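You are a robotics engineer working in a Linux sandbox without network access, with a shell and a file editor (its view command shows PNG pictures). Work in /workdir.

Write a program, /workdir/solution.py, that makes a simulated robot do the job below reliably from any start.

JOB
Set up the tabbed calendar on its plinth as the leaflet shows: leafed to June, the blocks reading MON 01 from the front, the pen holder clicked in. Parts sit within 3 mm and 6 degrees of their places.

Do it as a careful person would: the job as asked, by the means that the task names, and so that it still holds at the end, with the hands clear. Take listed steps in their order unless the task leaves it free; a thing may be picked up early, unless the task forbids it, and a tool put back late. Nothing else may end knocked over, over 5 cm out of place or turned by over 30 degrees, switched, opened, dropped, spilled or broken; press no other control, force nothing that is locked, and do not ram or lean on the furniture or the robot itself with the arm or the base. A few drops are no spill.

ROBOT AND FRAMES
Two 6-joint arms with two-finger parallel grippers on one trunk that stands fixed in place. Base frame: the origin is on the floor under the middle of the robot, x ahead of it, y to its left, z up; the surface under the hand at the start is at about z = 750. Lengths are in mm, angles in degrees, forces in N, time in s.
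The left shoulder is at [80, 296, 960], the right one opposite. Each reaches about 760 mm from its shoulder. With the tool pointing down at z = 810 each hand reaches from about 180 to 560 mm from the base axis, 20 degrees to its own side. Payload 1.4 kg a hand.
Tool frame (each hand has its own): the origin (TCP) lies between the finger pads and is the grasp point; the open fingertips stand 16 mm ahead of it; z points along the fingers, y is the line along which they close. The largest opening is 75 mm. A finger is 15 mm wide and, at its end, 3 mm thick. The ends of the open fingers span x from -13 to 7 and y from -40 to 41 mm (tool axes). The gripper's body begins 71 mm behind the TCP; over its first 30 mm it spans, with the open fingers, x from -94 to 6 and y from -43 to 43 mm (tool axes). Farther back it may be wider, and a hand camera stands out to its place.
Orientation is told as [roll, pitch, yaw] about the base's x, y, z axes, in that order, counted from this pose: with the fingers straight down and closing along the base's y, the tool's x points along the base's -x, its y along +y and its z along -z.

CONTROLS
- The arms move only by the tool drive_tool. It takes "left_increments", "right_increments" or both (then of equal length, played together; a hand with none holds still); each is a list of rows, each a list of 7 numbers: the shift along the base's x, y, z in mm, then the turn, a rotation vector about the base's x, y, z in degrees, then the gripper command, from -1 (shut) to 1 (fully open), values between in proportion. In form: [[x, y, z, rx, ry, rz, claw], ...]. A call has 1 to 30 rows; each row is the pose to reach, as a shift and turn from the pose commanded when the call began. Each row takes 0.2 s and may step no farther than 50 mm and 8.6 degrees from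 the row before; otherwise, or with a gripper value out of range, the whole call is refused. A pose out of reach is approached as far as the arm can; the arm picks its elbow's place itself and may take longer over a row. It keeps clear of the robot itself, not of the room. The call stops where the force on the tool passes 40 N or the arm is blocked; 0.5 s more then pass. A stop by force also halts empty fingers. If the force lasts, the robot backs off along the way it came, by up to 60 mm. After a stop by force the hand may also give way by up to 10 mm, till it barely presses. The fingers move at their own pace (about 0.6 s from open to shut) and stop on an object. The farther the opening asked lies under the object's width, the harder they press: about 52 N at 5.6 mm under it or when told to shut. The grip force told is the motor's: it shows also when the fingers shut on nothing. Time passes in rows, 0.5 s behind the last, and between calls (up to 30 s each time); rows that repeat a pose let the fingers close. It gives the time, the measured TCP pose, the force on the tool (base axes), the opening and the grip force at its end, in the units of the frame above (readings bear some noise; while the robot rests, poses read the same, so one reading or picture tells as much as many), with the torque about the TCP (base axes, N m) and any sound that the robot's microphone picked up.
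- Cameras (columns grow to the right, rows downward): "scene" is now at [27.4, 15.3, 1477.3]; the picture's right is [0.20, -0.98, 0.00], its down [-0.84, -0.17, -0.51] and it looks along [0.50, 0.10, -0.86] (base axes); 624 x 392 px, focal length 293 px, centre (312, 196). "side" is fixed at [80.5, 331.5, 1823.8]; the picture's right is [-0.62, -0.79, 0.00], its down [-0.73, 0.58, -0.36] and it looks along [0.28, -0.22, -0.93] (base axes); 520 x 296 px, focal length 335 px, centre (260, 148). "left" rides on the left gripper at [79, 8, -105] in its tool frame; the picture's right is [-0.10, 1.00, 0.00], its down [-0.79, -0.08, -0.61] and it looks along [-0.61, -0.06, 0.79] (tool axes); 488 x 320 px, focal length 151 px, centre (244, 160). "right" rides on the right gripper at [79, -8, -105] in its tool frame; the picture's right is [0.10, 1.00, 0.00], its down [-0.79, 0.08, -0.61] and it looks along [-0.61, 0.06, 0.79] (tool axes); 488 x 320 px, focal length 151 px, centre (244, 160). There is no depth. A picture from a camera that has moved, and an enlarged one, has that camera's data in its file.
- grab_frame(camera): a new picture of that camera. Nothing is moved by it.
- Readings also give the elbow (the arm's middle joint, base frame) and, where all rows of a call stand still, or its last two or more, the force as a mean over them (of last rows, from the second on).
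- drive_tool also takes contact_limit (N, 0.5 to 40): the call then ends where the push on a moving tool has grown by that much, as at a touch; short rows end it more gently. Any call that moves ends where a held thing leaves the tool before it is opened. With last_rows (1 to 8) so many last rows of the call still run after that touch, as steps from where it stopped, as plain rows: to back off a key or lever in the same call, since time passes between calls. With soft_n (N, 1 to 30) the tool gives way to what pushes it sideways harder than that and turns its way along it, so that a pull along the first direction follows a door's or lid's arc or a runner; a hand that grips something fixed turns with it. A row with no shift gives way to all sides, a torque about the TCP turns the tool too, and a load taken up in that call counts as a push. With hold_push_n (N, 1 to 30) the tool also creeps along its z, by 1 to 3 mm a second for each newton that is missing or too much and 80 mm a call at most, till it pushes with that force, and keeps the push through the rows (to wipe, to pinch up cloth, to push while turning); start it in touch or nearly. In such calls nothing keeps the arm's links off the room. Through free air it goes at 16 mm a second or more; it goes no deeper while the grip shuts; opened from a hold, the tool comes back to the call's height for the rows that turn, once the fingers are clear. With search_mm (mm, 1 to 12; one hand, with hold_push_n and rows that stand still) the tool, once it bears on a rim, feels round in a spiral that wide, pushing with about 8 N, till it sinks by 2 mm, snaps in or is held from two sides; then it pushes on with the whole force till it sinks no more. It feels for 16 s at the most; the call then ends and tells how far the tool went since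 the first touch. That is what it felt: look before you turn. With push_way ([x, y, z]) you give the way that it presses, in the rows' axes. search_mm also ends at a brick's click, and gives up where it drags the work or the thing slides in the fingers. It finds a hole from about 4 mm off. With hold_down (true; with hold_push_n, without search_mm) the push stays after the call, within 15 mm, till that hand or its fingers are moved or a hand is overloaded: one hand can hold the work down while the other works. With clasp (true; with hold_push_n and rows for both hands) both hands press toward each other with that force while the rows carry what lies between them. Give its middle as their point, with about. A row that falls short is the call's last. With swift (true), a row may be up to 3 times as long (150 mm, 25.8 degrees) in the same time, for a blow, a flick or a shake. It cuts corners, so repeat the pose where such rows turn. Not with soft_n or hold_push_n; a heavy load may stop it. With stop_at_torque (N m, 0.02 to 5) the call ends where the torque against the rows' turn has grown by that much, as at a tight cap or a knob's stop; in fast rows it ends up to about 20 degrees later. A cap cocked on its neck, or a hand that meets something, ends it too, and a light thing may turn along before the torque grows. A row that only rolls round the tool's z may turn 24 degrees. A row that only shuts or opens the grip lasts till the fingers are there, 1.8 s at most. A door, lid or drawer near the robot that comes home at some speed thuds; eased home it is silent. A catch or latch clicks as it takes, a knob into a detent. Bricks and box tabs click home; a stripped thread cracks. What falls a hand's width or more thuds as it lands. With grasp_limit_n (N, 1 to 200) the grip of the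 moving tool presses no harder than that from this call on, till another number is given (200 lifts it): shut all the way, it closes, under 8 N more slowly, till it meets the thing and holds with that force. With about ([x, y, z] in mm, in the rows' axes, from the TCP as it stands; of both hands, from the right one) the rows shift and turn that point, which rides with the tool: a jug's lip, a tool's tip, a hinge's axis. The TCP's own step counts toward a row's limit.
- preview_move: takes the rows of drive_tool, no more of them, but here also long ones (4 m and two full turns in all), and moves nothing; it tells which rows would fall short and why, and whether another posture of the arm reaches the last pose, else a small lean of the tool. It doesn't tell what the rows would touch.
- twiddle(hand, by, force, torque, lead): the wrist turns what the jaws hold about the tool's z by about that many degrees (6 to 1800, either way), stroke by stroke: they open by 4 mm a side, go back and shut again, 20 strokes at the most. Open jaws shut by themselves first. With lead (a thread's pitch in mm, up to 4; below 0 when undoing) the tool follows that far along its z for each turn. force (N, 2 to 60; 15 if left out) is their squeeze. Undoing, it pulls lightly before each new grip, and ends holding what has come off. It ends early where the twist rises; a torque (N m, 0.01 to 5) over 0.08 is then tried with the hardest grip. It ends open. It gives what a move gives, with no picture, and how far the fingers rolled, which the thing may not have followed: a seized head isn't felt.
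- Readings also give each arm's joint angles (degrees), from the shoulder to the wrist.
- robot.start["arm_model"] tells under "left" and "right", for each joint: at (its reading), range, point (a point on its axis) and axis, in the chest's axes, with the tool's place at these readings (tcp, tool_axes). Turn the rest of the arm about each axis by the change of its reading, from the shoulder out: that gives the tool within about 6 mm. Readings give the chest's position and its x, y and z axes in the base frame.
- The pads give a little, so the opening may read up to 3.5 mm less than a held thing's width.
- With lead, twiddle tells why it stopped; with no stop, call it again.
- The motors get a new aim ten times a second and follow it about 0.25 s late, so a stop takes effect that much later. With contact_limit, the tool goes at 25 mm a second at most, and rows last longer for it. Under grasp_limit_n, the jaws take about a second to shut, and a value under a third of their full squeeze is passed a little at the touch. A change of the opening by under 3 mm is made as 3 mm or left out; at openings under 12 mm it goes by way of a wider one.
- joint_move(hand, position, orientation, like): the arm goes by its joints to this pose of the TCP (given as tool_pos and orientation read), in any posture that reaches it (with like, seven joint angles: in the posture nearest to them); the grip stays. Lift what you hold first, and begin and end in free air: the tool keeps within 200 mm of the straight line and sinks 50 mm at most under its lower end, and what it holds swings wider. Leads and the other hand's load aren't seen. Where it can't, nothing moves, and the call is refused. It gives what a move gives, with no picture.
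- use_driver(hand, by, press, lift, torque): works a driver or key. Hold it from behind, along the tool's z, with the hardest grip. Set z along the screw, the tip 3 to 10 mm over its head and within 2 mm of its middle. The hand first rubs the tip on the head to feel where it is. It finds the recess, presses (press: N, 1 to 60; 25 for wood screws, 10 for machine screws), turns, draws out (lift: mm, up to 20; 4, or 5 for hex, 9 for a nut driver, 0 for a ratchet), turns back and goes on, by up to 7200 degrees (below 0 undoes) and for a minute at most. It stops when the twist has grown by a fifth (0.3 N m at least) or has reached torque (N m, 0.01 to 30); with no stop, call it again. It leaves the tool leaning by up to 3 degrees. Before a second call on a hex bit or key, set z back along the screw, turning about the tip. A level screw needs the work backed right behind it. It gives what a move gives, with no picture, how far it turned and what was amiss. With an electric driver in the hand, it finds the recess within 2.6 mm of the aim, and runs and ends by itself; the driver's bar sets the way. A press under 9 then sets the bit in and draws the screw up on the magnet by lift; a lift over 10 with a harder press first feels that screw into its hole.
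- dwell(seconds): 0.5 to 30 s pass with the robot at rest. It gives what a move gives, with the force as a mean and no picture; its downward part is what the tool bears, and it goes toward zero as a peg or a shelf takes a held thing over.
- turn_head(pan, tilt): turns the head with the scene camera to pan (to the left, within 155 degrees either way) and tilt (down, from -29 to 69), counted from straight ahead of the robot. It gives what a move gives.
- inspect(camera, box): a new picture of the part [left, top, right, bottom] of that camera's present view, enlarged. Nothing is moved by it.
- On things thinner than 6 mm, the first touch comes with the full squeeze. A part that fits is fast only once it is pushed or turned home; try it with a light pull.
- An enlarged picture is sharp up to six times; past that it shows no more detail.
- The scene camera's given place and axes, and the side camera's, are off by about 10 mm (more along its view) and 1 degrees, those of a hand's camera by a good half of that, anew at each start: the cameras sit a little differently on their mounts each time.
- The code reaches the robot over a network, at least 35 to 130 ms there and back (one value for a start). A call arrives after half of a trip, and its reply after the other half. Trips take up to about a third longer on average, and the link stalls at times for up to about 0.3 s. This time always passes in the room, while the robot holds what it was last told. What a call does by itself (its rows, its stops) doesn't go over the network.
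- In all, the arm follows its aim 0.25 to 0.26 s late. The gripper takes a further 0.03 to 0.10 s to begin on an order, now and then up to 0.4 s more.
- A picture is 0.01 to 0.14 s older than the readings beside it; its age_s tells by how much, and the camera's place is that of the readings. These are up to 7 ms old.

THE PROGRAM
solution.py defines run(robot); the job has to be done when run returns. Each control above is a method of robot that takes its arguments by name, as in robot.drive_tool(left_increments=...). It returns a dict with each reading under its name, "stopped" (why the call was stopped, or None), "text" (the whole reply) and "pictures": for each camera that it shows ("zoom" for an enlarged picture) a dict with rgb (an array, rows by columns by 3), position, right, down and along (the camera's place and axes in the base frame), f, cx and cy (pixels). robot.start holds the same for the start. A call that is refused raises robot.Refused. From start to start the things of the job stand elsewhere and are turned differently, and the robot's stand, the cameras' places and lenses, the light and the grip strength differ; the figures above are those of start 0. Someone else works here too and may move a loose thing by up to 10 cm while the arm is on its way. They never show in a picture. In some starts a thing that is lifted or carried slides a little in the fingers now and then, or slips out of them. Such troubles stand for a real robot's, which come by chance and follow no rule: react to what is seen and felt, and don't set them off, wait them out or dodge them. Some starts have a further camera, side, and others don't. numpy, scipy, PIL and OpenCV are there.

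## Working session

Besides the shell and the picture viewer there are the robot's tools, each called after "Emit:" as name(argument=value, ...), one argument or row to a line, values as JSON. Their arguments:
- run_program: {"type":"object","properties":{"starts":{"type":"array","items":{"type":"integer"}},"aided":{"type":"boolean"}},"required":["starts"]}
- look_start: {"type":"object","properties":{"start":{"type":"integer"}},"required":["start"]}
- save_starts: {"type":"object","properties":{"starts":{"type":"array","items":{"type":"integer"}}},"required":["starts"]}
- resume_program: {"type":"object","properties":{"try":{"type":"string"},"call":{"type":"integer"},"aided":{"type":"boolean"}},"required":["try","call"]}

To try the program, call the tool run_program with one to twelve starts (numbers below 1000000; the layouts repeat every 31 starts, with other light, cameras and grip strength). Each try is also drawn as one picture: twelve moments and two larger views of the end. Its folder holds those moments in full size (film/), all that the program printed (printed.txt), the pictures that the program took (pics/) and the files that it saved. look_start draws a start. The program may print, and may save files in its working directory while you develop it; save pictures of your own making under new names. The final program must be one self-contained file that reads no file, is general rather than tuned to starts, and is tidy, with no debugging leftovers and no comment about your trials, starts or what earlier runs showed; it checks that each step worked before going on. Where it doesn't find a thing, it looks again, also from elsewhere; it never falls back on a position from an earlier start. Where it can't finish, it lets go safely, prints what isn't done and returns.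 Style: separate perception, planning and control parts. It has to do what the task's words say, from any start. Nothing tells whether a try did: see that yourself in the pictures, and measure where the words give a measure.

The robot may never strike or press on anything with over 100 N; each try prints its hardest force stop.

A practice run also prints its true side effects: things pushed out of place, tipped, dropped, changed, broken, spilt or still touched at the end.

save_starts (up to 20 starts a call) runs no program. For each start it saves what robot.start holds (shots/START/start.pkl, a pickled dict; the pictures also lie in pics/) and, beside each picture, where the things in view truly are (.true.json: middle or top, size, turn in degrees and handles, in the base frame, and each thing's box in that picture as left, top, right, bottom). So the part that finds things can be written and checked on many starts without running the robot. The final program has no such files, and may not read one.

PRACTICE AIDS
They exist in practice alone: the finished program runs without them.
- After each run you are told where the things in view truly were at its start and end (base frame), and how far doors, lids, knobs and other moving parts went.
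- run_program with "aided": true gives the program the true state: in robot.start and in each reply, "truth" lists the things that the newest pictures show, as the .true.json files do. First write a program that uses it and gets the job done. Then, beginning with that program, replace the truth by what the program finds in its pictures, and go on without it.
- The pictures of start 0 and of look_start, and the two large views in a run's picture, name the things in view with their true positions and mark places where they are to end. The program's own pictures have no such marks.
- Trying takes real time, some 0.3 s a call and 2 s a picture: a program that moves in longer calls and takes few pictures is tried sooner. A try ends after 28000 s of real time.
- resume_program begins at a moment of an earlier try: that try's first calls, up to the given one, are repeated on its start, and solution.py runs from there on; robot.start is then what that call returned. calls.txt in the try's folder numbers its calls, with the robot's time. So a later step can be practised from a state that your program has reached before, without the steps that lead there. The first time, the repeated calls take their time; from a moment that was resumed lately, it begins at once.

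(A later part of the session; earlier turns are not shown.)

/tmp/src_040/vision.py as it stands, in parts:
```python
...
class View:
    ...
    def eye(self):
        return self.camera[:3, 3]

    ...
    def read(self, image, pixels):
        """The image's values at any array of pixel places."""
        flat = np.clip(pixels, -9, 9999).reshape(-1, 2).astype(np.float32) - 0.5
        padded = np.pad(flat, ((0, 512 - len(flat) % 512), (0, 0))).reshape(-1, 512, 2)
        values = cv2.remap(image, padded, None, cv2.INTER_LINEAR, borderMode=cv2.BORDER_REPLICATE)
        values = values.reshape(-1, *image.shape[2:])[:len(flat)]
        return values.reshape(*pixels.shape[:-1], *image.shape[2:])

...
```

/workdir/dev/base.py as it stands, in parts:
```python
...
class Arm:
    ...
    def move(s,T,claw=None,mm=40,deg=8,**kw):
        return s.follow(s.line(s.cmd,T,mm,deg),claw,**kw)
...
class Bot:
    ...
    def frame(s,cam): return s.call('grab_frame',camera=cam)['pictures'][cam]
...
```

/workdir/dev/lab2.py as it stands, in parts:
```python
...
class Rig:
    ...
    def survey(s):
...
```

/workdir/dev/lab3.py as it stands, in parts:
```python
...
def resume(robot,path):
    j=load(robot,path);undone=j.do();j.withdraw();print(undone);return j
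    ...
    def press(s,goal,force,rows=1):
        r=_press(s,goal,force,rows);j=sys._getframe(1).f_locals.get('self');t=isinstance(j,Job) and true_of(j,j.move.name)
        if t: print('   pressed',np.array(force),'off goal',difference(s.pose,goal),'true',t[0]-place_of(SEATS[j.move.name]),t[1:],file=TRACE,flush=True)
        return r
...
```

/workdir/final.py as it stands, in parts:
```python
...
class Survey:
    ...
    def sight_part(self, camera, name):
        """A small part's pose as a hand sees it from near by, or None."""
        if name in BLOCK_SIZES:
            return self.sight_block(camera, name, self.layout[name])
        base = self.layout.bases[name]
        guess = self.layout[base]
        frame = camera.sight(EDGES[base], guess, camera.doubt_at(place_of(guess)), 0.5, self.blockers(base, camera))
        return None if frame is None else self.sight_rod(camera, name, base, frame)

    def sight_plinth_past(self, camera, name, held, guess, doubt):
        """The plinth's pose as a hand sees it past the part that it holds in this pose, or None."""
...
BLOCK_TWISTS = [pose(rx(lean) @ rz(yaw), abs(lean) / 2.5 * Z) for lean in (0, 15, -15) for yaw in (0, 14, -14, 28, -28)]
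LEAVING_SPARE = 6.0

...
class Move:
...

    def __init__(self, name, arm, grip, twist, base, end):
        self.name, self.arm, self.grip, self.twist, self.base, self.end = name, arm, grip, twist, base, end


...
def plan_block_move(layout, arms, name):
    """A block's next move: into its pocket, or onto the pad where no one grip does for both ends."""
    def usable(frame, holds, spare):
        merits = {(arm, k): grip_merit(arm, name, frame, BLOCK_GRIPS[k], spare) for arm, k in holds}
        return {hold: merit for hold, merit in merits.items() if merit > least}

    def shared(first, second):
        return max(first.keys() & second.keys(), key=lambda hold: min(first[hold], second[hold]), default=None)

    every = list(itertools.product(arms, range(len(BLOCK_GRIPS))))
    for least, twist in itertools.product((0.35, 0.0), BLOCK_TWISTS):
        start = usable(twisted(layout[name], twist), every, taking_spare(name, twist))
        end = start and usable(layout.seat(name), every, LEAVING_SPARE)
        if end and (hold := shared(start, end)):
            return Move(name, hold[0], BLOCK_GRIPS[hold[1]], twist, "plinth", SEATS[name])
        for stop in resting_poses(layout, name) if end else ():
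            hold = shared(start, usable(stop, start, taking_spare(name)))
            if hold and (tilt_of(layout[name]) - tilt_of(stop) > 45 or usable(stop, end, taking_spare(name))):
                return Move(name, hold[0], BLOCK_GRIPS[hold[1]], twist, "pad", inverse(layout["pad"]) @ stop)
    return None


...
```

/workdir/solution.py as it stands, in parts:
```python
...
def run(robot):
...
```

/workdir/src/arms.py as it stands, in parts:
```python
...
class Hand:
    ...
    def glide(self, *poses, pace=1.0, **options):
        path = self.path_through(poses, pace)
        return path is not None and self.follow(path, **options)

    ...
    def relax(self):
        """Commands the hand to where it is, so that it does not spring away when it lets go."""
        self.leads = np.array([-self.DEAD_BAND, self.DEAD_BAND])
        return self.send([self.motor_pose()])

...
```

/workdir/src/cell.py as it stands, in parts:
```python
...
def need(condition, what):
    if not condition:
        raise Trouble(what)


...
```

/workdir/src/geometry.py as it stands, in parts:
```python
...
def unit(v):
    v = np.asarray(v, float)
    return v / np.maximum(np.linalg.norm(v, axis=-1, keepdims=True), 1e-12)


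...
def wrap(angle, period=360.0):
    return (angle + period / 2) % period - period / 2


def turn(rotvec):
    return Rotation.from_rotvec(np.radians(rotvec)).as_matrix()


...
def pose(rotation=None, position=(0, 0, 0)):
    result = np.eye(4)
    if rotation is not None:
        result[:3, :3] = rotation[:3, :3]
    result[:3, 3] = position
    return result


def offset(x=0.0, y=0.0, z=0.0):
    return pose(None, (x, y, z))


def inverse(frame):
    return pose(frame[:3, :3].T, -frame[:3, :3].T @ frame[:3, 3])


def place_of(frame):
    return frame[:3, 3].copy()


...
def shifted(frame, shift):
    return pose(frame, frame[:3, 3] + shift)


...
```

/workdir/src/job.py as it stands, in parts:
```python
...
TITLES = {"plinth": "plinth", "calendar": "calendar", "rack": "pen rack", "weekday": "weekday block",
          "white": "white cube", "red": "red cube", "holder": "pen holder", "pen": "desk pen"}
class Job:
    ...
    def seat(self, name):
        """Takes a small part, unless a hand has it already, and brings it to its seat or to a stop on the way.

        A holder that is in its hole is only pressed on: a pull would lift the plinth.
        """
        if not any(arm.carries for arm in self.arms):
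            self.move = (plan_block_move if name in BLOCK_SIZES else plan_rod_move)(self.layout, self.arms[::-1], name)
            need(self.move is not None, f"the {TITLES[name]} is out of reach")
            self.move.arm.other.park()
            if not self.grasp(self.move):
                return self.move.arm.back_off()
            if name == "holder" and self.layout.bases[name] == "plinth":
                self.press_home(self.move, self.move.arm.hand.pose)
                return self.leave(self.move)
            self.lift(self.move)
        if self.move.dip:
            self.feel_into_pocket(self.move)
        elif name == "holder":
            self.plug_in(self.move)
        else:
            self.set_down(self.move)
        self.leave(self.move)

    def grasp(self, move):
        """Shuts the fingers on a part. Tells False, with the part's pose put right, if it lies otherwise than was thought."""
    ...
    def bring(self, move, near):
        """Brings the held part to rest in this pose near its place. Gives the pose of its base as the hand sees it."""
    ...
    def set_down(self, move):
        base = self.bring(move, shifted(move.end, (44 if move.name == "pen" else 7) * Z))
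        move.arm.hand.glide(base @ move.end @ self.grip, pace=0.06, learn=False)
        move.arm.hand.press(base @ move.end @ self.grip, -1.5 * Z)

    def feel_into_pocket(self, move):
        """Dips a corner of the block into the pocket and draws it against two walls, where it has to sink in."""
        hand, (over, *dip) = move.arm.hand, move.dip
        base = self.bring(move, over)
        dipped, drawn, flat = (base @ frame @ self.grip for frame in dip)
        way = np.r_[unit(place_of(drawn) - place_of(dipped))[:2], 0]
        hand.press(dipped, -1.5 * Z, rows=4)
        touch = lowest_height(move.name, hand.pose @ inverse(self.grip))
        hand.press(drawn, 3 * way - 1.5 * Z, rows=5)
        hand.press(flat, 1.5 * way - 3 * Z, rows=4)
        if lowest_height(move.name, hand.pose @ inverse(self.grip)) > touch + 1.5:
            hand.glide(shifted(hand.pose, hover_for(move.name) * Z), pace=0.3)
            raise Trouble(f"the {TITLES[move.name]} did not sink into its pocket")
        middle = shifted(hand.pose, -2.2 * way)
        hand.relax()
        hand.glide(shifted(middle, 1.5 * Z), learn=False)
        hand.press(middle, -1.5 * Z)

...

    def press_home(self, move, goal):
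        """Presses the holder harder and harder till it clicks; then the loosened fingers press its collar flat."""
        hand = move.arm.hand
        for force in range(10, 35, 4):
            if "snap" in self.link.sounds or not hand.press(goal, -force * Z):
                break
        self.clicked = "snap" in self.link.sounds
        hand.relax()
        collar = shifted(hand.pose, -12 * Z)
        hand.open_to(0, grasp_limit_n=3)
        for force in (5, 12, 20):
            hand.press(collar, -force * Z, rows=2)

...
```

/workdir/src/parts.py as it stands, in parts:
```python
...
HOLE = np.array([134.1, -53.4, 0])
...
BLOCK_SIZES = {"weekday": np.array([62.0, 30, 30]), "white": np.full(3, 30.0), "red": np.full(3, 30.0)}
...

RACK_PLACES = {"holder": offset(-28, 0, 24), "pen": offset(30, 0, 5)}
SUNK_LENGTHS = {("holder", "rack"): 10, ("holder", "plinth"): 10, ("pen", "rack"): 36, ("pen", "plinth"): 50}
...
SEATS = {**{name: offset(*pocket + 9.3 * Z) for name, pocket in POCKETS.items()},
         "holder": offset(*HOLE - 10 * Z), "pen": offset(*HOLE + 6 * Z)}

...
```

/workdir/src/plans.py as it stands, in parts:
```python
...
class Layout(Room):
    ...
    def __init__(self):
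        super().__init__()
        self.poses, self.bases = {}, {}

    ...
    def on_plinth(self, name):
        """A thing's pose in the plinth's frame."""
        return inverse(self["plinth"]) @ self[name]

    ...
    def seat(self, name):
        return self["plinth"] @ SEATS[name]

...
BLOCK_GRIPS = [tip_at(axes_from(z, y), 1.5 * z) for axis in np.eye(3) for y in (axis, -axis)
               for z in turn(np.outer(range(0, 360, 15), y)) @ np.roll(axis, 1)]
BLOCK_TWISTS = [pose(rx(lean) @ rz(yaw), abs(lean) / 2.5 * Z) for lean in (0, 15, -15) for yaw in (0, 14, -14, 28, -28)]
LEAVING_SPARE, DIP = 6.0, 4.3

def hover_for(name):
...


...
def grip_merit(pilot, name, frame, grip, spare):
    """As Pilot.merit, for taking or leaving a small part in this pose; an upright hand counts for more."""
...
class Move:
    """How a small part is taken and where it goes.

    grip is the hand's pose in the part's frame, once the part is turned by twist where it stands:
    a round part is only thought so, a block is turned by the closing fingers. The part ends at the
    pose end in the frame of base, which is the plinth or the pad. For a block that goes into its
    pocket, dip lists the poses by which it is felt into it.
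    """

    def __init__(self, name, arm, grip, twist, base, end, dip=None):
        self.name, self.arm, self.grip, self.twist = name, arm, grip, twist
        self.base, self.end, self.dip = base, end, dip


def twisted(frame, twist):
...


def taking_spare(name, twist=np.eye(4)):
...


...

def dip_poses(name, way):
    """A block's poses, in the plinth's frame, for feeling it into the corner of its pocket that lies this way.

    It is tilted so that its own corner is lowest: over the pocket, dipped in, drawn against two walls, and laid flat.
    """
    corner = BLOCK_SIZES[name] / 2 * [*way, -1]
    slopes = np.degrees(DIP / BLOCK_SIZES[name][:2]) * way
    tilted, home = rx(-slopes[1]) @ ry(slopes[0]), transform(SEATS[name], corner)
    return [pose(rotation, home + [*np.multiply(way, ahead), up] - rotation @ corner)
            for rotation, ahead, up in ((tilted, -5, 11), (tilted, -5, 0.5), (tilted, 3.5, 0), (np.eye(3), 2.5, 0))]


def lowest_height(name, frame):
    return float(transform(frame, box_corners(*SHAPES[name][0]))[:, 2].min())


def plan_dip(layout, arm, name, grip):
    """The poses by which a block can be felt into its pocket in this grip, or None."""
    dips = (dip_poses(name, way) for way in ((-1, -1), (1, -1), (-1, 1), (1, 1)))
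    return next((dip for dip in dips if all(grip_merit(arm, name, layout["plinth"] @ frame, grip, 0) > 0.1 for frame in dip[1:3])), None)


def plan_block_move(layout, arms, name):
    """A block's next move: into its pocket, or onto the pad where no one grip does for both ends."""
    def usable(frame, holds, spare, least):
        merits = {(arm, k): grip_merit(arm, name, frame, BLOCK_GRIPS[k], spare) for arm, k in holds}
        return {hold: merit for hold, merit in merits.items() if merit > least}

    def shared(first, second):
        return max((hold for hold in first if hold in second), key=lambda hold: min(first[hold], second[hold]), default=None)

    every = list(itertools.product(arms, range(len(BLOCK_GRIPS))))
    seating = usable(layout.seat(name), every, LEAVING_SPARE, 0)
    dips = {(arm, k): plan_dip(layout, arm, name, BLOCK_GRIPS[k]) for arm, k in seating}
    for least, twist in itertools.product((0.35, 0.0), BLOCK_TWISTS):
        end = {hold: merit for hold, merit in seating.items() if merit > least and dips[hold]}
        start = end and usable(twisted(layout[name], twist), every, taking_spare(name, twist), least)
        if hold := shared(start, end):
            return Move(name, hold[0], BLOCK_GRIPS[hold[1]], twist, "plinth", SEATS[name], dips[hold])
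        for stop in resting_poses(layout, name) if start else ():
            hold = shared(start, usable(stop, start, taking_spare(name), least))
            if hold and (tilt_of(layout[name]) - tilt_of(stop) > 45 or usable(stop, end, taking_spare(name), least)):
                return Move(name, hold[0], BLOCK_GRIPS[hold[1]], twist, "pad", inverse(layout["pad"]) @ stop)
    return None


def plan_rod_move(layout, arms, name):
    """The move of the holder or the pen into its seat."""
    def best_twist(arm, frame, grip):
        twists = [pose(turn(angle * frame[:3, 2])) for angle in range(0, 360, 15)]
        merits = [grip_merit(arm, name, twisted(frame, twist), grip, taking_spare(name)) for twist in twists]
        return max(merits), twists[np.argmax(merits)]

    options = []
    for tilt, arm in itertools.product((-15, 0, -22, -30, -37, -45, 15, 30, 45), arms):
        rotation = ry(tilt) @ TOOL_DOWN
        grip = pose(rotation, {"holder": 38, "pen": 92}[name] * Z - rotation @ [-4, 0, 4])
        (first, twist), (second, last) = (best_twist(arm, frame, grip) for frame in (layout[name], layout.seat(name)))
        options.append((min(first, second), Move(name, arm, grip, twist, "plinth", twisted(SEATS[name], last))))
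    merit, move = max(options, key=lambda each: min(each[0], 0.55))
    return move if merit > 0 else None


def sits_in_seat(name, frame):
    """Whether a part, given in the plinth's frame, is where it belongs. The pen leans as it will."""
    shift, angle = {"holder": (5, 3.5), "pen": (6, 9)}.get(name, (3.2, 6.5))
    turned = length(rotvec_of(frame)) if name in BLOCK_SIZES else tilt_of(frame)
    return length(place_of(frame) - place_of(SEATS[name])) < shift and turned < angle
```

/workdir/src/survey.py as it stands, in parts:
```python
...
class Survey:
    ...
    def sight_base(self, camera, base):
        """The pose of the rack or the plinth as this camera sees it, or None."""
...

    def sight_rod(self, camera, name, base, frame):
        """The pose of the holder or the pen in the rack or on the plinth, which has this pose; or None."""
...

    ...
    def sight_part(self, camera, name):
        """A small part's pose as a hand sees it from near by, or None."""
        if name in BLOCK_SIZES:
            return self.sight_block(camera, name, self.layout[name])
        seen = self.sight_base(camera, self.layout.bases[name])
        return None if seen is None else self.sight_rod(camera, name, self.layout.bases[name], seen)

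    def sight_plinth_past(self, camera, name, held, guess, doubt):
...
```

Emit:
resume_program(
  try="041_start13",
  call=304,
  aided=true,
)

```text
start 13: the program ran to its end; ended at 497 s after 98 calls; force stops 0; side effects: set holder is still touched; picture: runs/043_start13/film.png
truly, at the start (base frame, mm): calendar plinth middle [416.0, -88.0, 764.0], turned -90.0 degrees; date cube middle [418.0, -419.0, 770.0], turned 125.0 degrees; tabbed calendar middle [383.0, 250.0, 794.0], turned -90.0 degrees; weekday block middle [350.0, -368.0, 770.0], turned -169.0 degrees; date cube middle [479.0, -478.0, 770.0], turned 166.0 degrees; desk pen middle [487.0, -380.0, 827.0], turned -90.0 degrees; pen holder middle [488.0, -322.0, 807.0], turned -90.0 degrees; desk pad middle [388.0, -50.0, 752.0], turned -90.0 degrees; back board middle [372.0, 250.0, 792.0], turned to -0.0 degrees (shut 0.0, open 28.0); tabbed january leaf middle [392.0, 248.0, 798.0], turned to -0.0 degrees (shut 0.0, open 329.0); tabbed march leaf middle [393.0, 248.0, 798.0], turned to -0.0 degrees (shut 0.0, open 329.0); tabbed may leaf middle [393.0, 248.0, 797.0], turned to -0.0 degrees (shut 0.0, open 329.0); tabbed july leaf middle [393.0, 248.0, 797.0], turned to -0.0 degrees (shut 0.0, open 329.0); tabbed september leaf middle [394.0, 248.0, 796.0], turned to -0.0 degrees (shut 0.0, open 329.0); tabbed november leaf middle [394.0, 248.0, 796.0], turned to -0.0 degrees (shut 0.0, open 329.0); tabbed february leaf middle [392.0, 252.0, 798.0], turned to -0.0 degrees (shut 0.0, open 329.0)
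truly, at the end (base frame, mm): calendar plinth middle [415.0, -88.0, 764.0], turned -90.0 degrees; date cube middle [353.0, -64.0, 782.0], turned -90.0 degrees; tabbed calendar middle [438.0, -67.0, 859.0], turned -90.0 degrees; weekday block middle [353.0, -7.0, 782.0], turned -90.0 degrees; date cube middle [352.0, -106.0, 782.0], turned -90.0 degrees; desk pen middle [487.0, -380.0, 827.0], turned -90.0 degrees; pen holder middle [382.0, -219.0, 810.0], turned 146.0 degrees; tabbed july leaf middle [438.0, -69.0, 869.0], turned to -0.0 degrees (shut 0.0, open 329.0); tabbed september leaf middle [439.0, -69.0, 869.0], turned to -0.0 degrees (shut 0.0, open 329.0); tabbed november leaf middle [439.0, -69.0, 869.0], turned to -0.0 degrees (shut 0.0, open 329.0); tabbed june leaf middle [438.0, -65.0, 868.0], turned to -0.0 degrees (shut 0.0, open 329.0); tabbed august leaf middle [438.0, -65.0, 869.0], turned to -0.0 degrees (shut 0.0, open 329.0); tabbed october leaf middle [439.0, -65.0, 869.0], turned to -0.0 degrees (shut 0.0, open 329.0); tabbed december leaf middle [439.0, -65.0, 869.0], turned to -0.0 degrees (shut 0.0, open 329.0); back board middle [476.0, -66.0, 844.0], turned to 27.1 degrees (shut 0.0, open 28.0); drilled block middle [488.0, -350.0, 772.0], turned -90.0 degrees
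truly, parts that move: back board turns from 0 (shut) to 28 (open) degrees: -0 at the start, -0 to 28 on the way, 27.1 at the end; tabbed january leaf turns from 0 (shut) to 329 (open) degrees: -0 at the start, -0 to 330 on the way, 330 at the end; tabbed march leaf turns from 0 (shut) to 329 (open) degrees: -0 at the start, -0 to 329.3 on the way, 329.2 at the end; tabbed may leaf turns from 0 (shut) to 329 (open) degrees: -0 at the start, -0 to -0 on the way, -0 at the end; tabbed july leaf turns from 0 (shut) to 329 (open) degrees: -0 at the start, -0 to 0.1 on the way, -0 at the end; tabbed september leaf turns from 0 (shut) to 329 (open) degrees: -0 at the start, -0 to -0 on the way, -0 at the end; tabbed november leaf turns from 0 (shut) to 329 (open) degrees: -0 at the start, -0 to -0 on the way, -0 at the end; tabbed february leaf turns from 0 (shut) to 329 (open) degrees: -0 at the start, -0 to -0 on the way, -0 at the end
```

```bash
cd /workdir && cat runs/043_start13/log.txt
```

```text
way [-0.3  1.   0. ]
start (0, 0) 0 [ 0.2  0.2  0.2 -0.   0.   0.2] (array([ 0.9, -2.6, 45. ]), 15) 8.0
   dipped (array([ 1.9, -4.6, 36. ]), 15) -2.3 [-0.8  0.   7.6]
   drawn (array([ 2.9, -7.6, 36. ]), 16) -2.2 [5.2 2.  0.8]
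   flat (array([ 1.9, -0.6, 35. ]), 2) -3.3 [-2.6 -0.3  2.1] 
   up (array([ 1.9, -0.6, 44. ]), 2) 6.8 [ 1.3  0.4 -1.7] [416.0, -87.0, 764.0]
start (2.5, 0) 1 [ 0.2  0.1 -1.   0.1 -0.3  0.3] (array([-0.1,  6.4, 42. ]), 14) 6.7
   dipped (array([-0.1,  6.4, 34. ]), 14) -2.1 [-0.4  0.8  4.4]
   drawn (array([-1.1,  7.4, 34. ]), 16) -2.0 [-6.5 -1.8  2.7]
   flat (array([ 0.9,  0.4, 34. ]), 1) -3.4 [1.5 0.5 4.1] 
   up (array([ 0.9,  0.4, 43. ]), 1) 6.1 [ 0.1  0.8 -2.3] [416.0, -87.0, 764.0]
start (0, 2.5) 0 [ 0.1 -0.  -0.4 -0.3 -0.   0.1] (array([-1.1, -3.6, 45. ]), 15) 7.5
   dipped (array([ 0.9, -5.6, 36. ]), 15) -2.3 [-1.3  0.3  3.5]
   drawn (array([ 1.9, -9.6, 37. ]), 16) -0.7 [4.1 1.2 3.2]
   flat (array([ 1.9, -1.6, 36. ]), 1) -2.6 [-2.7 -0.6  4.9] 
   up (array([ 1.9, -1.6, 45. ]), 1) 8.2 [ 1.3  0.7 -2. ] [416.0, -87.0, 764.0]
start (-2.5, 0) 1 [-0.5 -0.4 -0.4 -0.1 -0.2 -0.1] (array([ 0.9,  0.4, 42. ]), 14) 7.4
   dipped (array([ 1.9, -1.6, 38. ]), 14) 1.4 [-2.9 -1.2  6.1]
   drawn (array([-0.1,  9.4, 38. ]), 14) 1.4 [-6.1 -1.7  3.4]
   flat (array([ 0.9,  0.4, 35. ]), 1) -2.7 [1.3 0.9 3.6] 
   up (array([ 0.9, -0.6, 43. ]), 1) 6.1 [ 1.1  0.  -3.2] [416.0, -87.0, 764.0]
start (0, -2.5) 0 [-0.1 -0.2 -0.4 -0.   0.  -0.5] (array([ 3.9, -2.6, 45. ]), 15) 7.4
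   dipped (array([ 2.9, -5.6, 35. ]), 15) -3.1 [-0.4  1.9  6. ]
   drawn (array([ 3.9, -7.6, 35. ]), 16) -2.8 [5.7 1.8 1.4]
   flat (array([ 1.9, -0.6, 35. ]), 2) -4.0 [-2.5 -0.1  3.4] 
   up (array([ 1.9, -1.6, 44. ]), 2) 6.4 [ 1.8  0.1 -2.2] [416.0, -87.0, 764.0]
start (2, 2) 1 [ 0.2 -0.6 -0.9  0.1 -0.2 -0. ] (array([-2.1,  5.4, 42. ]), 14) 6.8
   dipped (array([-2.1,  5.4, 36. ]), 14) -0.3 [-0.9  0.   3.7]
   drawn (array([-2.1,  6.4, 36. ]), 16) -0.5 [-6.9 -1.6  3.3]
   flat (array([-0.1,  0.4, 36. ]), 0) -1.8 [ 2.5 -0.8  5.6] 
   up (array([-0.1, -0.6, 45. ]), 0) 8.0 [ 0.2 -0.7 -1.4] [416.0, -87.0, 764.0]
start (-2, -2) 0 [ 0.1  0.5 -0.4 -0.2 -0.2 -0. ] (array([ 3.9, -3.6, 45. ]), 16) 7.5
   dipped (array([ 2.9, -5.6, 35. ]), 15) -3.5 [-3.5  0.2  5.7]
   drawn (array([ 2.9, -8.6, 36. ]), 17) -2.4 [5.  1.4 2.5]
   flat (array([ 0.9, -0.6, 34. ]), 2) -4.1 [0.6 0.1 2.7] 
   up (array([ 0.9,  0.4, 42. ]), 2) 5.1 [ 0.   0.1 -3. ] [415.0, -88.0, 764.0]
start (2, -2) 1 [ 0.5  0.5 -1.4  0.1 -0.   0.5] (array([ 0.9,  8.4, 42. ]), 14) 6.4
   dipped (array([ 0.9,  8.4, 38. ]), 14) 1.7 [-0.1 -0.1  4.6]
   drawn (array([-1.1, 19.4, 38. ]), 13) 1.3 [-5.1 -1.2  5.1]
   flat (array([ 0.9, 12.4, 38. ]), 2) 0.3 [ 2.6 -0.6  5.4] 
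   up (array([ 0.9, 11.4, 48. ]), 1) 11.1 [ 1.8 -0.5 -2.9] [415.0, -88.0, 764.0]
start (-2, 2) 0 [-2.1  1.2 -1.   0.   0.2  0.3] (array([-1.1, -5.6, 44. ]), 15) 6.7
   dipped (array([ 0.9, -5.6, 35. ]), 15) -2.8 [-2.8  1.   4.5]
   drawn (array([ 1.9, -8.6, 35. ]), 17) -2.6 [4.7 0.4 1.9]
   flat (array([-0.1, -0.6, 34. ]), 1) -4.6 [-1.3 -1.1  1.5] 
   up (array([-0.1,  0.4, 44. ]), 2) 6.5 [-1.3 -0.5 -2.3] [415.0, -88.0, 764.0]
start (0, 4) 1 [ 0.1 -0.4  0.5 -0.1  0.2 -0. ] (array([-4.1,  3.4, 43. ]), 14) 8.3
   dipped (array([-4.1,  4.4, 37. ]), 14) 0.3 [ 2.2 -1.   4.7]
   drawn (array([-3.1,  6.4, 36. ]), 15) -0.1 [-8.2 -1.7  3.3]
   flat (array([-1.1,  0.4, 36. ]), 0) -1.7 [1.7 0.2 5.6] 
   up (array([-1.1, -0.6, 47. ]), 0) 10.4 [ 1.   0.8 -2. ] [415.0, -88.0, 764.0]
start (0, -4) 0 [-0.2  0.6  0.7 -0.  -0.1  0.2] (array([ 3.9, -0.6, 46. ]), 16) 8.5
   dipped (array([ 4.9, -4.6, 38. ]), 15) -0.7 [-1.1  0.1  9.1]
   drawn (array([ 5.9, -5.6, 38. ]), 16) -0.9 [4.3 1.  6.4]
   flat (array([ 3.9,  1.4, 38. ]), 2) -0.9 [-2.4 -1.3  5.6] 
   up (array([ 3.9, -1.6, 46. ]), 1) 8.2 [ 0.2 -0.7 -2.1] [415.0, -88.0, 764.0]
start (12, 0) 1 [ 0.3  0.3 -0.7 -0.2  0.1 -0.2] (array([-3.1, 16.4, 42. ]), 14) 7.2
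   dipped (array([-3.1, 16.4, 38. ]), 14) 1.4 [1.1 0.2 5.1]
   drawn (array([-5.1, 30.4, 38. ]), 13) 1.3 [-5.3 -1.8  4.1]
   flat (array([-4.1, 22.4, 38. ]), 2) 0.3 [3.  0.6 3.1] 
   up (array([-3.1, 20.4, 47. ]), 2) 9.4 [-0.8  0.7 -2. ] [415.0, -88.0, 764.0]
```

```bash
cd /workdir && cp -r src /tmp/src_043 && python3 - <<'EOF'
import re
p='src/plans.py';s=open(p).read()
a=s.index('def dip_poses');b=s.index('def lowest_height')
s=s[:a]+'''def dip_poses(name, end, way):
    """A part's poses, in the plinth's frame, for feeling it into its seat by drawing it this way.

    It is tilted so that its foremost corner is lowest: over the seat, dipped in, drawn against the walls, and set upright.
    """
    if name in BLOCK_SIZES:
        corner, slope, above = BLOCK_SIZES[name] / 2 * (way - Z), 4.3 / BLOCK_SIZES[name] * way, 0
    else:
        corner, slope, above = PEG_RADIUS * way, 0.26 * way, PEG_LENGTH / 2 + 0.5
    tilted, home = turn(np.degrees(np.cross(Z, slope))), place_of(end) + corner + above * Z
    return [pose(rotation @ end[:3, :3], home + ahead * unit(way) + up * Z - rotation @ corner)
            for rotation, ahead, up in ((tilted, -7, 11), (tilted, -7, 0.5), (tilted, 5, 0), (np.eye(3), 3.5, 0))]


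'''+s[b:]
a=s.index('def plan_dip');b=s.index('def plan_block_move')
s=s[:a]+'''def plan_dips(layout, arm, name, end, grip):
    """The ways in which a part can be felt into its seat in this grip. The holder is held best across the pads."""
    across = unit((end @ grip)[:3, 1] * [1, 1, 0])
    across *= -np.sign(across @ [-0.3, 1, 0])
    ways = np.array([[-1, -1, 0], [1, -1, 0], [-1, 1, 0], [1, 1, 0]]) if name in BLOCK_SIZES else [
        rz(angle) @ across for angle in (0, 180, 90, -90)]
    for dip in (dip_poses(name, end, way) for way in ways):
        if all(grip_merit(arm, name, layout["plinth"] @ frame, grip, 0) > 0.1 for frame in dip[1:3]):
            yield dip


'''+s[b:]
s=s.replace('''    dips = {(arm, k): plan_dip(layout, arm, name, BLOCK_GRIPS[k]) for arm, k in seating}
''','''    dips = {(arm, k): plan_dips(layout, arm, name, SEATS[name], BLOCK_GRIPS[k]) for arm, k in seating}
    seating = {hold: merit for hold, merit in seating.items() if next(dips[hold], None)}
''').replace("if merit > least and dips[hold]}","if merit > least}")
s=s.replace('''            return Move(name, hold[0], BLOCK_GRIPS[hold[1]], twist, "plinth", SEATS[name], dips[hold])''','''            return Move(name, hold[0], BLOCK_GRIPS[hold[1]], twist, "plinth", SEATS[name])''')
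s=s.replace('''    dips = {(arm, k): plan_dips(layout, arm, name, SEATS[name], BLOCK_GRIPS[k]) for arm, k in seating}
    seating = {hold: merit for hold, merit in seating.items() if next(dips[hold], None)}
''','''    seating = {(arm, k): merit for (arm, k), merit in seating.items()
               if any(plan_dips(layout, arm, name, SEATS[name], BLOCK_GRIPS[k]))}
''')
s=s.replace('''    pose end in the frame of base, which is the plinth or the pad. For a block that goes into its
    pocket, dip lists the poses by which it is felt into it.
''','''    pose end in the frame of base, which is the plinth or the pad. misses counts the tries that
    failed to get it in there.
''').replace('''    def __init__(self, name, arm, grip, twist, base, end, dip=None):''','''    def __init__(self, name, arm, grip, twist, base, end):''').replace("self.base, self.end, self.dip = base, end, dip","self.base, self.end, self.misses = base, end, 0")
s=s.replace("LEAVING_SPARE, DIP = 6.0, 4.3","LEAVING_SPARE = 6.0")
a=s.index('def plan_rod_move');b=s.index('def sits_in_seat')
s=s[:a]+'''def plan_rod_move(layout, arms, name):
    """The move of the holder or the pen into its seat."""
    def ranked_twists(arm, frame, grip):
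        twists = [pose(turn(angle * frame[:3, 2])) for angle in range(0, 360, 15)]
        merits = [grip_merit(arm, name, twisted(frame, twist), grip, taking_spare(name)) for twist in twists]
        return sorted(zip(merits, twists), key=lambda each: -each[0])

    options = []
    for tilt, arm in itertools.product((-15, 0, -22, -30, -37, -45, 15, 30, 45), arms):
        rotation = ry(tilt) @ TOOL_DOWN
        grip = pose(rotation, {"holder": 33, "pen": 92}[name] * Z - rotation @ [-4, 0, 4])
        first, twist = ranked_twists(arm, layout[name], grip)[0]
        options += [(min(first, second), Move(name, arm, grip, twist, "plinth", twisted(SEATS[name], last)))
                    for second, last in ranked_twists(arm, layout.seat(name), grip)[:6]]
    options.sort(key=lambda each: -min(each[0], 0.55))
    return next((move for merit, move in options
                 if merit > 0 and (name == "pen" or any(plan_dips(layout, move.arm, name, move.end, move.grip)))), None)


'''+s[b:]
open(p,'w').write(s)

p='src/parts.py';s=open(p).read()
s=s.replace('''RACK_PLACES = {''','''PEG_RADIUS, PEG_LENGTH = 5.0, 10.0
RACK_PLACES = {''').replace('''"holder": offset(*HOLE - 10 * Z)''','''"holder": offset(*HOLE - PEG_LENGTH * Z)''')
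open(p,'w').write(s)

p='src/job.py';s=open(p).read()
s=s.replace('''        if self.move.dip:
            self.feel_into_pocket(self.move)
        elif name == "holder":
            self.plug_in(self.move)
        else:
            self.set_down(self.move)
''','''        if name == "holder":
            self.plug_in(self.move)
        elif name in BLOCK_SIZES and self.move.base == "plinth":
            self.put_in_pocket(self.move)
        else:
            self.set_down(self.move)
''')
a=s.index('    def feel_into_pocket');b=s.index('    def press_home')
s=s[:a]+'''    def feel_for_seat(self, move):
        """Dips the part's lowest corner into its seat, draws it against the walls there and sets it upright.

        Gives the hand's pose with the part seated as seen, the way drawn, and how far the part rose meanwhile.
        """
        hand, dips = move.arm.hand, list(plan_dips(self.layout, move.arm, move.name, move.end, move.grip))
        need(dips, f"there is no room to put the {TITLES[move.name]} in")
        over, *dip = dips[move.misses % len(dips)]
        base = self.bring(move, over)
        dipped, drawn, upright = (base @ frame @ self.grip for frame in dip)
        way = unit((place_of(drawn) - place_of(dipped)) * [1, 1, 0])
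        hand.press(dipped, -1.5 * Z, rows=4)
        touch = lowest_height(move.name, hand.pose @ inverse(self.grip))
        hand.press(drawn, 3 * way - 1.5 * Z, rows=5)
        hand.press(upright, 1.5 * way - 3 * Z, rows=4)
        return base @ move.end @ self.grip, way, lowest_height(move.name, hand.pose @ inverse(self.grip)) - touch

    def confirm_sunk(self, move, sunk):
        if not sunk:
            move.misses += 1
            move.arm.hand.relax()
            move.arm.hand.glide(shifted(move.arm.hand.pose, hover_for(move.name) * Z), pace=0.3)
        need(sunk, f"the {TITLES[move.name]} did not sink into its place")

    def put_in_pocket(self, move):
        hand, (_, way, rise) = move.arm.hand, self.feel_for_seat(move)
        self.confirm_sunk(move, rise < 1.5)
        middle = shifted(hand.pose, -2.2 * way)
        hand.relax()
        hand.glide(shifted(middle, 1.5 * Z), learn=False)
        hand.press(middle, -1.5 * Z)

    def plug_in(self, move):
        self.link.sounds = ""
        hand, (seen, way, _) = move.arm.hand, self.feel_for_seat(move)
        felt = pose(seen, [*(place_of(hand.pose) - 0.7 * way)[:2], seen[2, 3]])
        hand.press(felt, -7 * Z, rows=3)
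        self.confirm_sunk(move, "snap" in self.link.sounds or hand.pose[2, 3] < felt[2, 3] + PEG_LENGTH / 2)
        self.press_home(move, felt)

'''+s[b:]
s=s.replace("for force in range(10, 35, 4):","for force in range(11, 36, 4):")
open(p,'w').write(s)

p='src/survey.py';s=open(p).read()
s=s.replace('''        seen = self.sight_base(camera, self.layout.bases[name])
        return None if seen is None else self.sight_rod(camera, name, self.layout.bases[name], seen)
''','''        base = self.layout.bases[name]
        seen = self.sight_base(camera, base)
        if seen is not None and (name, base) == ("holder", "plinth"):
            return seen @ self.layout.on_plinth(name)
        return None if seen is None else self.sight_rod(camera, name, base, seen)
''')
open(p,'w').write(s)
EOF
cat dev/mock.py | head -80; time ./py dev/mock.py 0 15 3
```

```text
"""./py dev/mock.py START... : dry run of solution.py on a kinematic robot; every fit returns its guess."""
import sys,os,pickle,runpy,json,time
os.makedirs('/tmp/runs/mock',exist_ok=True);os.chdir('/tmp/runs/mock')
for f in os.listdir('.'): os.remove(f)
sys.path[:0]=['/workdir/src','/workdir/dev']
import vision
vision.locate=lambda view,model,guess,*a,**k: vision.Fit(guess,1.0,100,vision.np.zeros(6))
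from lab3 import *
import lab3
from offroom import truths
lab3.snap=lambda *a,**k:None
import job,survey,offroom
survey.tab_shows=lambda view,prints,frame,month: month>=getattr(job,'MONTH',0)
survey.locate_block=lambda view,name,guess,*a:(vision.Fit(guess,1.0,100,None),1)
_tl=Job.turn_leaf
def turn_leaf(s):
    _tl(s);job.MONTH+=1
    if job.MONTH==5: s.layout.note('calendar',s.layout['plinth']@offset(*[(-3,0),(3,0),(0,-3)][s.link.robot.n%3])@STANDING)
Job.turn_leaf=turn_leaf
_nu=Job.nudge_calendar
def nudge_calendar(s): _nu(s);s.layout.note('calendar',s.layout['plinth']@STANDING)
Job.nudge_calendar=nudge_calendar
def find_pad(s):
    offroom.fill(s.layout,s.head.link.robot.start['truth'])
    for k in SEATS:
        if k not in s.layout.poses: s.layout.note(k,s.layout['pad']@offset(330,178,10))
        s.layout.note(k,s.layout[k])
    return True
Survey.find_pad=find_pad
Survey.find=lambda s,n,c:True
Arm.holds=lambda *a,**k:True
class Mock:
    class Refused(Exception): pass
    mock=1
    def __init__(s,n):
        s.start=pickle.load(open(f'/workdir/shots/{n}/start.pkl','rb'));s.start['truth']=truths(n);s._n=1;s.n=n
        s.link=Link(s);s.h={k:Hand(s.link,k) for k in('left','right')};s.q={k:h.joints for k,h in s.h.items()};s.aim={k:h.aim for k,h in s.h.items()};s.r=s.link.readings
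    def reply(s,**k):
        s._n+=1;return dict(s.r,stopped=None,heard='snap',**k)
    def grab_frame(s,camera): return s.reply()
    def inspect(s,camera,box): return s.reply(pictures={'zoom':s.start['pictures'][camera]})
    def turn_head(s,pan,tilt): return s.reply()
    def dwell(s,seconds): return s.reply()
    def drive_tool(s,**a):
        for k,h in s.h.items():
            rows=a.get(k+'_increments')
            if rows:
                json.dumps(a);R=np.array(rows);D=np.diff(np.r_[np.zeros((1,7)),R],axis=0)
                assert len(R)<=30 and np.linalg.norm(D[:,:3],axis=1).max()<=50 and abs(R[:,6]).max()<=1
                for row in R:
                    g=nudged(s.aim[k],row);q,_=h.chain.solve(g,s.q[k]);s.q[k]=np.clip(s.q[k],q-h.DEAD_BAND,q+h.DEAD_BAND)
                s.aim[k]=g;T=h.chain.forward(s.q[k]);s.r[k+'_tool_pos']=T[:3,3];s.r[k+'_orientation']=Rotation.from_matrix(T[:3,:3]@TOOL_DOWN).as_euler('xyz',degrees=True)
                s.r[k+'_joint angles']=np.insert(s.q[k],2,0);s.r[k+'_gripper_width']=(R[-1,6]+1)*37.5;s.r['clock']=round(s.r['clock']+.2*len(R)+.6,1)
        return s.reply()
lab3.MOCK=True
for n in sys.argv[1:]:
    job.MONTH=0;t=time.time();m=Mock(int(n));runpy.run_path('/workdir/solution.py')['run'](m);print('mock',n,'clock',m.r['clock'],'calls',m._n,f'cpu {time.time()-t:.0f}')
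mock 0 clock 46.4 calls 15 cpu 0
mock 15 clock 34.8 calls 12 cpu 0
mock 3 clock 46.4 calls 15 cpu 0
real	0m1.438s
user	0m1.443s
sys	0m0.105s
```

```bash
cd /workdir && cat > dev/wrap.py <<'EOF'
import sys; sys.path.insert(0,'/workdir/dev')
from lab3 import *
EOF
cat > rs <<'EOF'
#!/bin/bash
# rs RUN CALL : make solution.py resume from that state; no args: plain dev wrapper
cp /workdir/dev/wrap.py /workdir/solution.py
[ -n "$1" ] && echo "def run(robot): resume(robot,'/workdir/runs/$1/state_$2.pkl')" >> /workdir/solution.py
exit 0
EOF
chmod +x rs; ./rs; time ./py dev/mock.py 0 15 3; grep -h "TROUBLE" /tmp/runs/mock/log.txt; ./rs 041_start13 282
```

```text
Trouble: there is no room to put the weekday block in.
Trouble: there is no room to put the weekday block in.
Trouble: there is no room to put the weekday block in.
Trouble: there is no room to put the weekday block in.
Trouble: there is no room to put the weekday block in.
Trouble: there is no room to put the weekday block in.
Not done: seating the weekday block; seating the white cube; seating the red cube; seating the pen holder; seating the desk pen.
mock 0 clock 262.8 calls 184 cpu 9
Trouble: there is no room to put the weekday block in.
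Trouble: there is no room to put the weekday block in.
Trouble: there is no room to put the weekday block in.
Trouble: there is no room to put the weekday block in.
Trouble: there is no room to put the weekday block in.
Trouble: there is no room to put the weekday block in.
Trouble: there is no room to put the weekday block in.
Not done: seating the weekday block; seating the white cube; seating the red cube; seating the pen holder; seating the desk pen.
mock 15 clock 260.0 calls 187 cpu 9
Trouble: there is no room to put the weekday block in.
Trouble: there is no room to put the weekday block in.
Trouble: there is no room to put the weekday block in.
Trouble: there is no room to put the weekday block in.
Trouble: there is no room to put the weekday block in.
Trouble: there is no room to put the weekday block in.
Trouble: there is no room to put the weekday block in.
Not done: seating the weekday block; seating the white cube; seating the red cube; seating the pen holder; seating the desk pen.
mock 3 clock 235.6 calls 166 cpu 8
## TROUBLE seat_weekday there is no room to put the weekday block in call 159 t 240.4 [0.0, 68.0]
## TROUBLE seat_weekday there is no room to put the weekday block in call 163 t 248.8 [0.0, 68.0]
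## TROUBLE seat_weekday there is no room to put the weekday block in call 166 t 249.8 [0.0, 68.0]
## TROUBLE seat_weekday there is no room to put the weekday block in call 169 t 250.8 [0.0, 68.0]
## TROUBLE seat_weekday there is no room to put the weekday block in call 172 t 251.8 [0.0, 68.0]
## TROUBLE seat_weekday there is no room to put the weekday block in call 175 t 252.8 [0.0, 68.0]
## TROUBLE seat_weekday there is no room to put the weekday block in call 157 t 232.0 [0.0, 0.0]
## TROUBLE seat_weekday there is no room to put the weekday block in call 160 t 234.6 [0.0, 0.0]
## TROUBLE seat_weekday there is no room to put the weekday block in call 163 t 235.6 [0.0, 0.0]
## TROUBLE seat_weekday there is no room to put the weekday block in call 166 t 236.6 [0.0, 0.0]
## TROUBLE seat_weekday there is no room to put the weekday block in call 169 t 237.6 [0.0, 0.0]
## TROUBLE seat_weekday there is no room to put the weekday block in call 172 t 238.6 [0.0, 0.0]
## TROUBLE seat_weekday there is no room to put the weekday block in call 175 t 239.6 [0.0, 0.0]
## TROUBLE seat_weekday there is no room to put the weekday block in call 138 t 213.0 [0.0, 0.0]
## TROUBLE seat_weekday there is no room to put the weekday block in call 142 t 220.4 [0.0, 0.0]
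## TROUBLE seat_weekday there is no room to put the weekday block in call 145 t 221.4 [0.0, 0.0]
## TROUBLE seat_weekday there is no room to put the weekday block in call 148 t 222.4 [0.0, 0.0]
## TROUBLE seat_weekday there is no room to put the weekday block in call 151 t 223.4 [0.0, 0.0]
## TROUBLE seat_weekday there is no room to put the weekday block in call 154 t 224.4 [0.0, 0.0]
## TROUBLE seat_weekday there is no room to put the weekday block in call 157 t 225.4 [0.0, 0.0]
real	0m26.253s
user	0m26.062s
sys	0m0.287s
```

Emit:
resume_program(
  try="041_start13",
  call=282,
  aided=true,
)

```text
start 13: the program ran to its end; ended at 400 s after 60 calls; force stops 0; side effects: none; picture: runs/044_start13/film.png
truly, at the start (base frame, mm): calendar plinth middle [416.0, -88.0, 764.0], turned -90.0 degrees; date cube middle [418.0, -419.0, 770.0], turned 125.0 degrees; tabbed calendar middle [383.0, 250.0, 794.0], turned -90.0 degrees; weekday block middle [350.0, -368.0, 770.0], turned -169.0 degrees; date cube middle [479.0, -478.0, 770.0], turned 166.0 degrees; desk pen middle [487.0, -380.0, 827.0], turned -90.0 degrees; pen holder middle [488.0, -322.0, 807.0], turned -90.0 degrees; desk pad middle [388.0, -50.0, 752.0], turned -90.0 degrees; back board middle [372.0, 250.0, 792.0], turned to -0.0 degrees (shut 0.0, open 28.0); tabbed january leaf middle [392.0, 248.0, 798.0], turned to -0.0 degrees (shut 0.0, open 329.0); tabbed march leaf middle [393.0, 248.0, 798.0], turned to -0.0 degrees (shut 0.0, open 329.0); tabbed may leaf middle [393.0, 248.0, 797.0], turned to -0.0 degrees (shut 0.0, open 329.0); tabbed july leaf middle [393.0, 248.0, 797.0], turned to -0.0 degrees (shut 0.0, open 329.0); tabbed september leaf middle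 [394.0, 248.0, 796.0], turned to -0.0 degrees (shut 0.0, open 329.0); tabbed november leaf middle [394.0, 248.0, 796.0], turned to -0.0 degrees (shut 0.0, open 329.0); tabbed february leaf middle [392.0, 252.0, 798.0], turned to -0.0 degrees (shut 0.0, open 329.0)
truly, at the end (base frame, mm): calendar plinth middle [416.0, -87.0, 764.0], turned -90.0 degrees; date cube middle [353.0, -64.0, 782.0], turned -90.0 degrees; tabbed calendar middle [428.0, -68.0, 855.0], turned -91.0 degrees; weekday block middle [353.0, -7.0, 782.0], turned -90.0 degrees; date cube middle [353.0, -106.0, 782.0], turned -90.0 degrees; desk pen middle [487.0, -380.0, 827.0], turned -89.0 degrees; pen holder middle [287.0, 95.0, 783.0], turned -89.0 degrees; drilled block middle [487.0, -350.0, 772.0], turned -89.0 degrees; pen middle [390.0, -710.0, 755.0], turned -10.0 degrees; memo block middle [409.0, 251.0, 773.0], turned -92.0 degrees; pen middle [350.0, -755.0, 755.0], turned 5.0 degrees; highlighter middle [370.0, -805.0, 759.0], turned -4.0 degrees
truly, parts that move: back board turns from 0 (shut) to 28 (open) degrees: -0 at the start, -0 to 28 on the way, 28 at the end; tabbed january leaf turns from 0 (shut) to 329 (open) degrees: -0 at the start, -0 to 329.9 on the way, 329.2 at the end; tabbed march leaf turns from 0 (shut) to 329 (open) degrees: -0 at the start, -0 to 329.8 on the way, 329.2 at the end; tabbed may leaf turns from 0 (shut) to 329 (open) degrees: -0 at the start, -0 to 329.2 on the way, 329.2 at the end; tabbed july leaf turns from 0 (shut) to 329 (open) degrees: -0 at the start, -0 to -0 on the way, -0 at the end; tabbed september leaf turns from 0 (shut) to 329 (open) degrees: -0 at the start, -0 to -0 on the way, -0 at the end; tabbed november leaf turns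 from 0 (shut) to 329 (open) degrees: -0 at the start, -0 to -0 on the way, -0 at the end; tabbed february leaf turns from 0 (shut) to 329 (open) degrees: -0 at the start, -0 to 329.9 on the way, 329.2 at the end
Trouble: there is no room to put the pen holder in.
Trouble: there is no room to put the pen holder in.
Trouble: there is no room to put the pen holder in.
Trouble: there is no room to put the pen holder in.
Trouble: there is no room to put the pen holder in.
Trouble: there is no room to put the pen holder in.
Trouble: there is no room to put the pen holder in.
['seating the pen holder', 'seating the desk pen']
```

```bash
cd /workdir && ./sm 044; ./tr 044_start13 1 70 | grep -v "settle"
```

```text
== 044_start13
calendar_stands True [-1.4 -0.1 0. ] m5 call 4 t 354.2 cube[-0.3 -0.6 -0.3] 0/0 cale[-1.4 0.7 -0.8] -1/76 bloc[-0.4 -0.6 -0.3] 0/0 cube[0.7 -0.6 -0.3] 0/0
shows_june True [-1.4 -0.1 0. ] m5 call 5 t 354.2 cube[-0.3 -0.6 -0.3] 0/0 cale[-1.4 0.7 -0.8] -1/76 bloc[-0.4 -0.6 -0.3] 0/0 cube[0.7 -0.6 -0.3] 0/0
calendar_is_centred True [-1.4 -0.1 0. ] m5 call 6 t 354.2 cube[-0.3 -0.6 -0.3] 0/0 cale[-1.4 0.7 -0.8] -1/76 bloc[-0.4 -0.6 -0.3] 0/0 cube[0.7 -0.6 -0.3] 0/0
is_seated_weekday True [-0.5 -0.6 0.3 -3.4 4.5 2.3] call 8
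is_seated_white True [-0.4 -0.8 0.2 0.8 -0.2 -0.1] call 10
is_seated_red True [0.8 -1. -0.2 -3. 0.8 -0.1] call 12
TROUBLE seat_holder there is no room to put the pen holder in call 24 t 368.6 [0.0, 17.7]
TROUBLE seat_holder there is no room to put the pen holder in call 28 t 371.5 [0.0, 17.7]
TROUBLE seat_holder there is no room to put the pen holder in call 32 t 372.8 [0.0, 17.7]
TROUBLE seat_holder there is no room to put the pen holder in call 36 t 374.2 [0.0, 17.7]
TROUBLE seat_holder there is no room to put the pen holder in call 40 t 375.5 [0.0, 17.7]
TROUBLE seat_holder there is no room to put the pen holder in call 44 t 376.8 [0.0, 17.7]
TROUBLE seat_holder there is no room to put the pen holder in call 48 t 378.1 [0.0, 17.7]
END cube[-0.3 -0.6 -0.3] 0/0 cale[-1.4 0.7 -0.8] -1/76 bloc[-0.4 -0.6 -0.3] 0/0 cube[0.7 -0.6 -0.3] 0/0
1 353.2 l 2 do/swing [245.1, 490.6, 1012.6] [-0.3, -0.5, 1.5] w 0.0 40.2 F [-2.7, -2.5, -1.9] 
2 354.2 r 2 do/swing [255.4, -496.3, 1011.6] [-1.9, -2.3, -0.1] w 36.1 0.1 F [2.8, -1.2, 1.7] 
16 360.5 r 1 grasp/open_to [255.1, -495.9, 1012.7] [-2.1, -2.5, 0.0] w 42.1 0.0 F [1.9, -0.9, 1.3] 
17 364.2 r 15 grasp/go [486.6, -326.4, 862.5] [-3.2, -2.9, 44.2] w 42.1 0.1 F [2.9, 0.6, 1.7] 
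20 365.3 r 1 close_in/glide [487.1, -320.0, 841.1] [-4.3, -2.3, 44.0] w 42.1 0.1 F [1.7, 0.2, 2.4] 
21 366.2 r 2 close_in/glide [486.7, -320.8, 817.8] [-4.2, -2.3, 44.1] w 42.1 0.1 F [3.9, -0.8, 1.3] 
22 367.2 r 1 grasp/open_to [485.8, -320.3, 816.3] [-4.0, -2.1, 44.4] w 17.7 51.7 F [0.7, -0.3, 2.2] 
23 368.6 r 4 lift/glide [483.9, -320.5, 862.9] [-3.9, -1.9, 44.3] w 17.7 51.8 F [-0.2, -0.3, -1.7] 
27 371.5 r 10 park/go [346.2, -416.8, 984.3] [-4.4, -1.0, 44.2] w 17.7 52.1 F [4.2, -1.2, 1.4] 
31 372.8 r 2 park/go [345.2, -419.1, 982.5] [-4.3, -0.9, 44.3] w 17.7 52.4 F [2.2, 0.1, 2.0] 
35 374.2 r 2 park/go [345.6, -419.0, 983.2] [-4.3, -1.0, 44.3] w 17.7 52.0 F [-3.1, 1.8, -2.8] 
39 375.5 r 2 park/go [345.7, -419.2, 983.1] [-4.4, -1.0, 44.3] w 17.7 51.7 F [1.8, 0.3, 0.3] 
43 376.8 r 2 park/go [345.7, -419.1, 983.1] [-4.4, -1.0, 44.3] w 17.7 52.1 F [1.5, -0.1, 0.2] 
47 378.1 r 2 park/go [345.8, -419.0, 983.0] [-4.4, -1.0, 44.3] w 17.7 51.5 F [2.0, 0.0, 0.1] 
51 379.4 r 2 park/go [345.8, -418.9, 983.0] [-4.4, -1.0, 44.3] w 17.7 51.6 F [0.0, -0.2, -0.1] 
53 384.7 r 18 put_down/go [412.1, -187.0, 1034.6] [-6.8, -11.8, 44.8] w 17.7 51.8 F [-2.2, -1.9, -1.7] 
54 388.9 r 18 put_down/go [265.6, 95.6, 888.4] [-0.4, -3.6, 44.3] w 17.7 51.5 F [-0.7, -3.2, -0.3] 
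55 390.9 r 7 put_down/go [279.7, 108.9, 796.2] [-0.8, -1.8, 44.6] w 17.7 51.8 F [-2.5, -4.9, 0.8] 
56 391.7 r 1 let_go/relax [278.1, 109.3, 796.7] [-0.8, -1.7, 44.7] w 17.7 52.5 F [-4.0, -6.9, 0.7] 
57 392.7 r 1 let_go/open_to [278.9, 109.4, 796.8] [-0.8, -1.8, 44.6] w 42.6 0.0 F [-0.6, -1.5, 0.0] 
58 393.9 r 3 let_go/glide [278.3, 109.3, 843.8] [-1.0, -1.3, 44.6] w 42.6 0.1 F [-2.3, -5.2, -3.0] 
59 398.4 r 18 park/go [338.3, -426.1, 1007.0] [-2.1, -2.8, 8.5] w 42.6 0.0 F [5.0, -1.7, 2.3] 
60 399.8 r 4 park/go [252.8, -497.0, 1012.2] [-2.4, -2.8, 0.0] w 42.6 0.1 F [1.0, 0.1, 1.0] 
```

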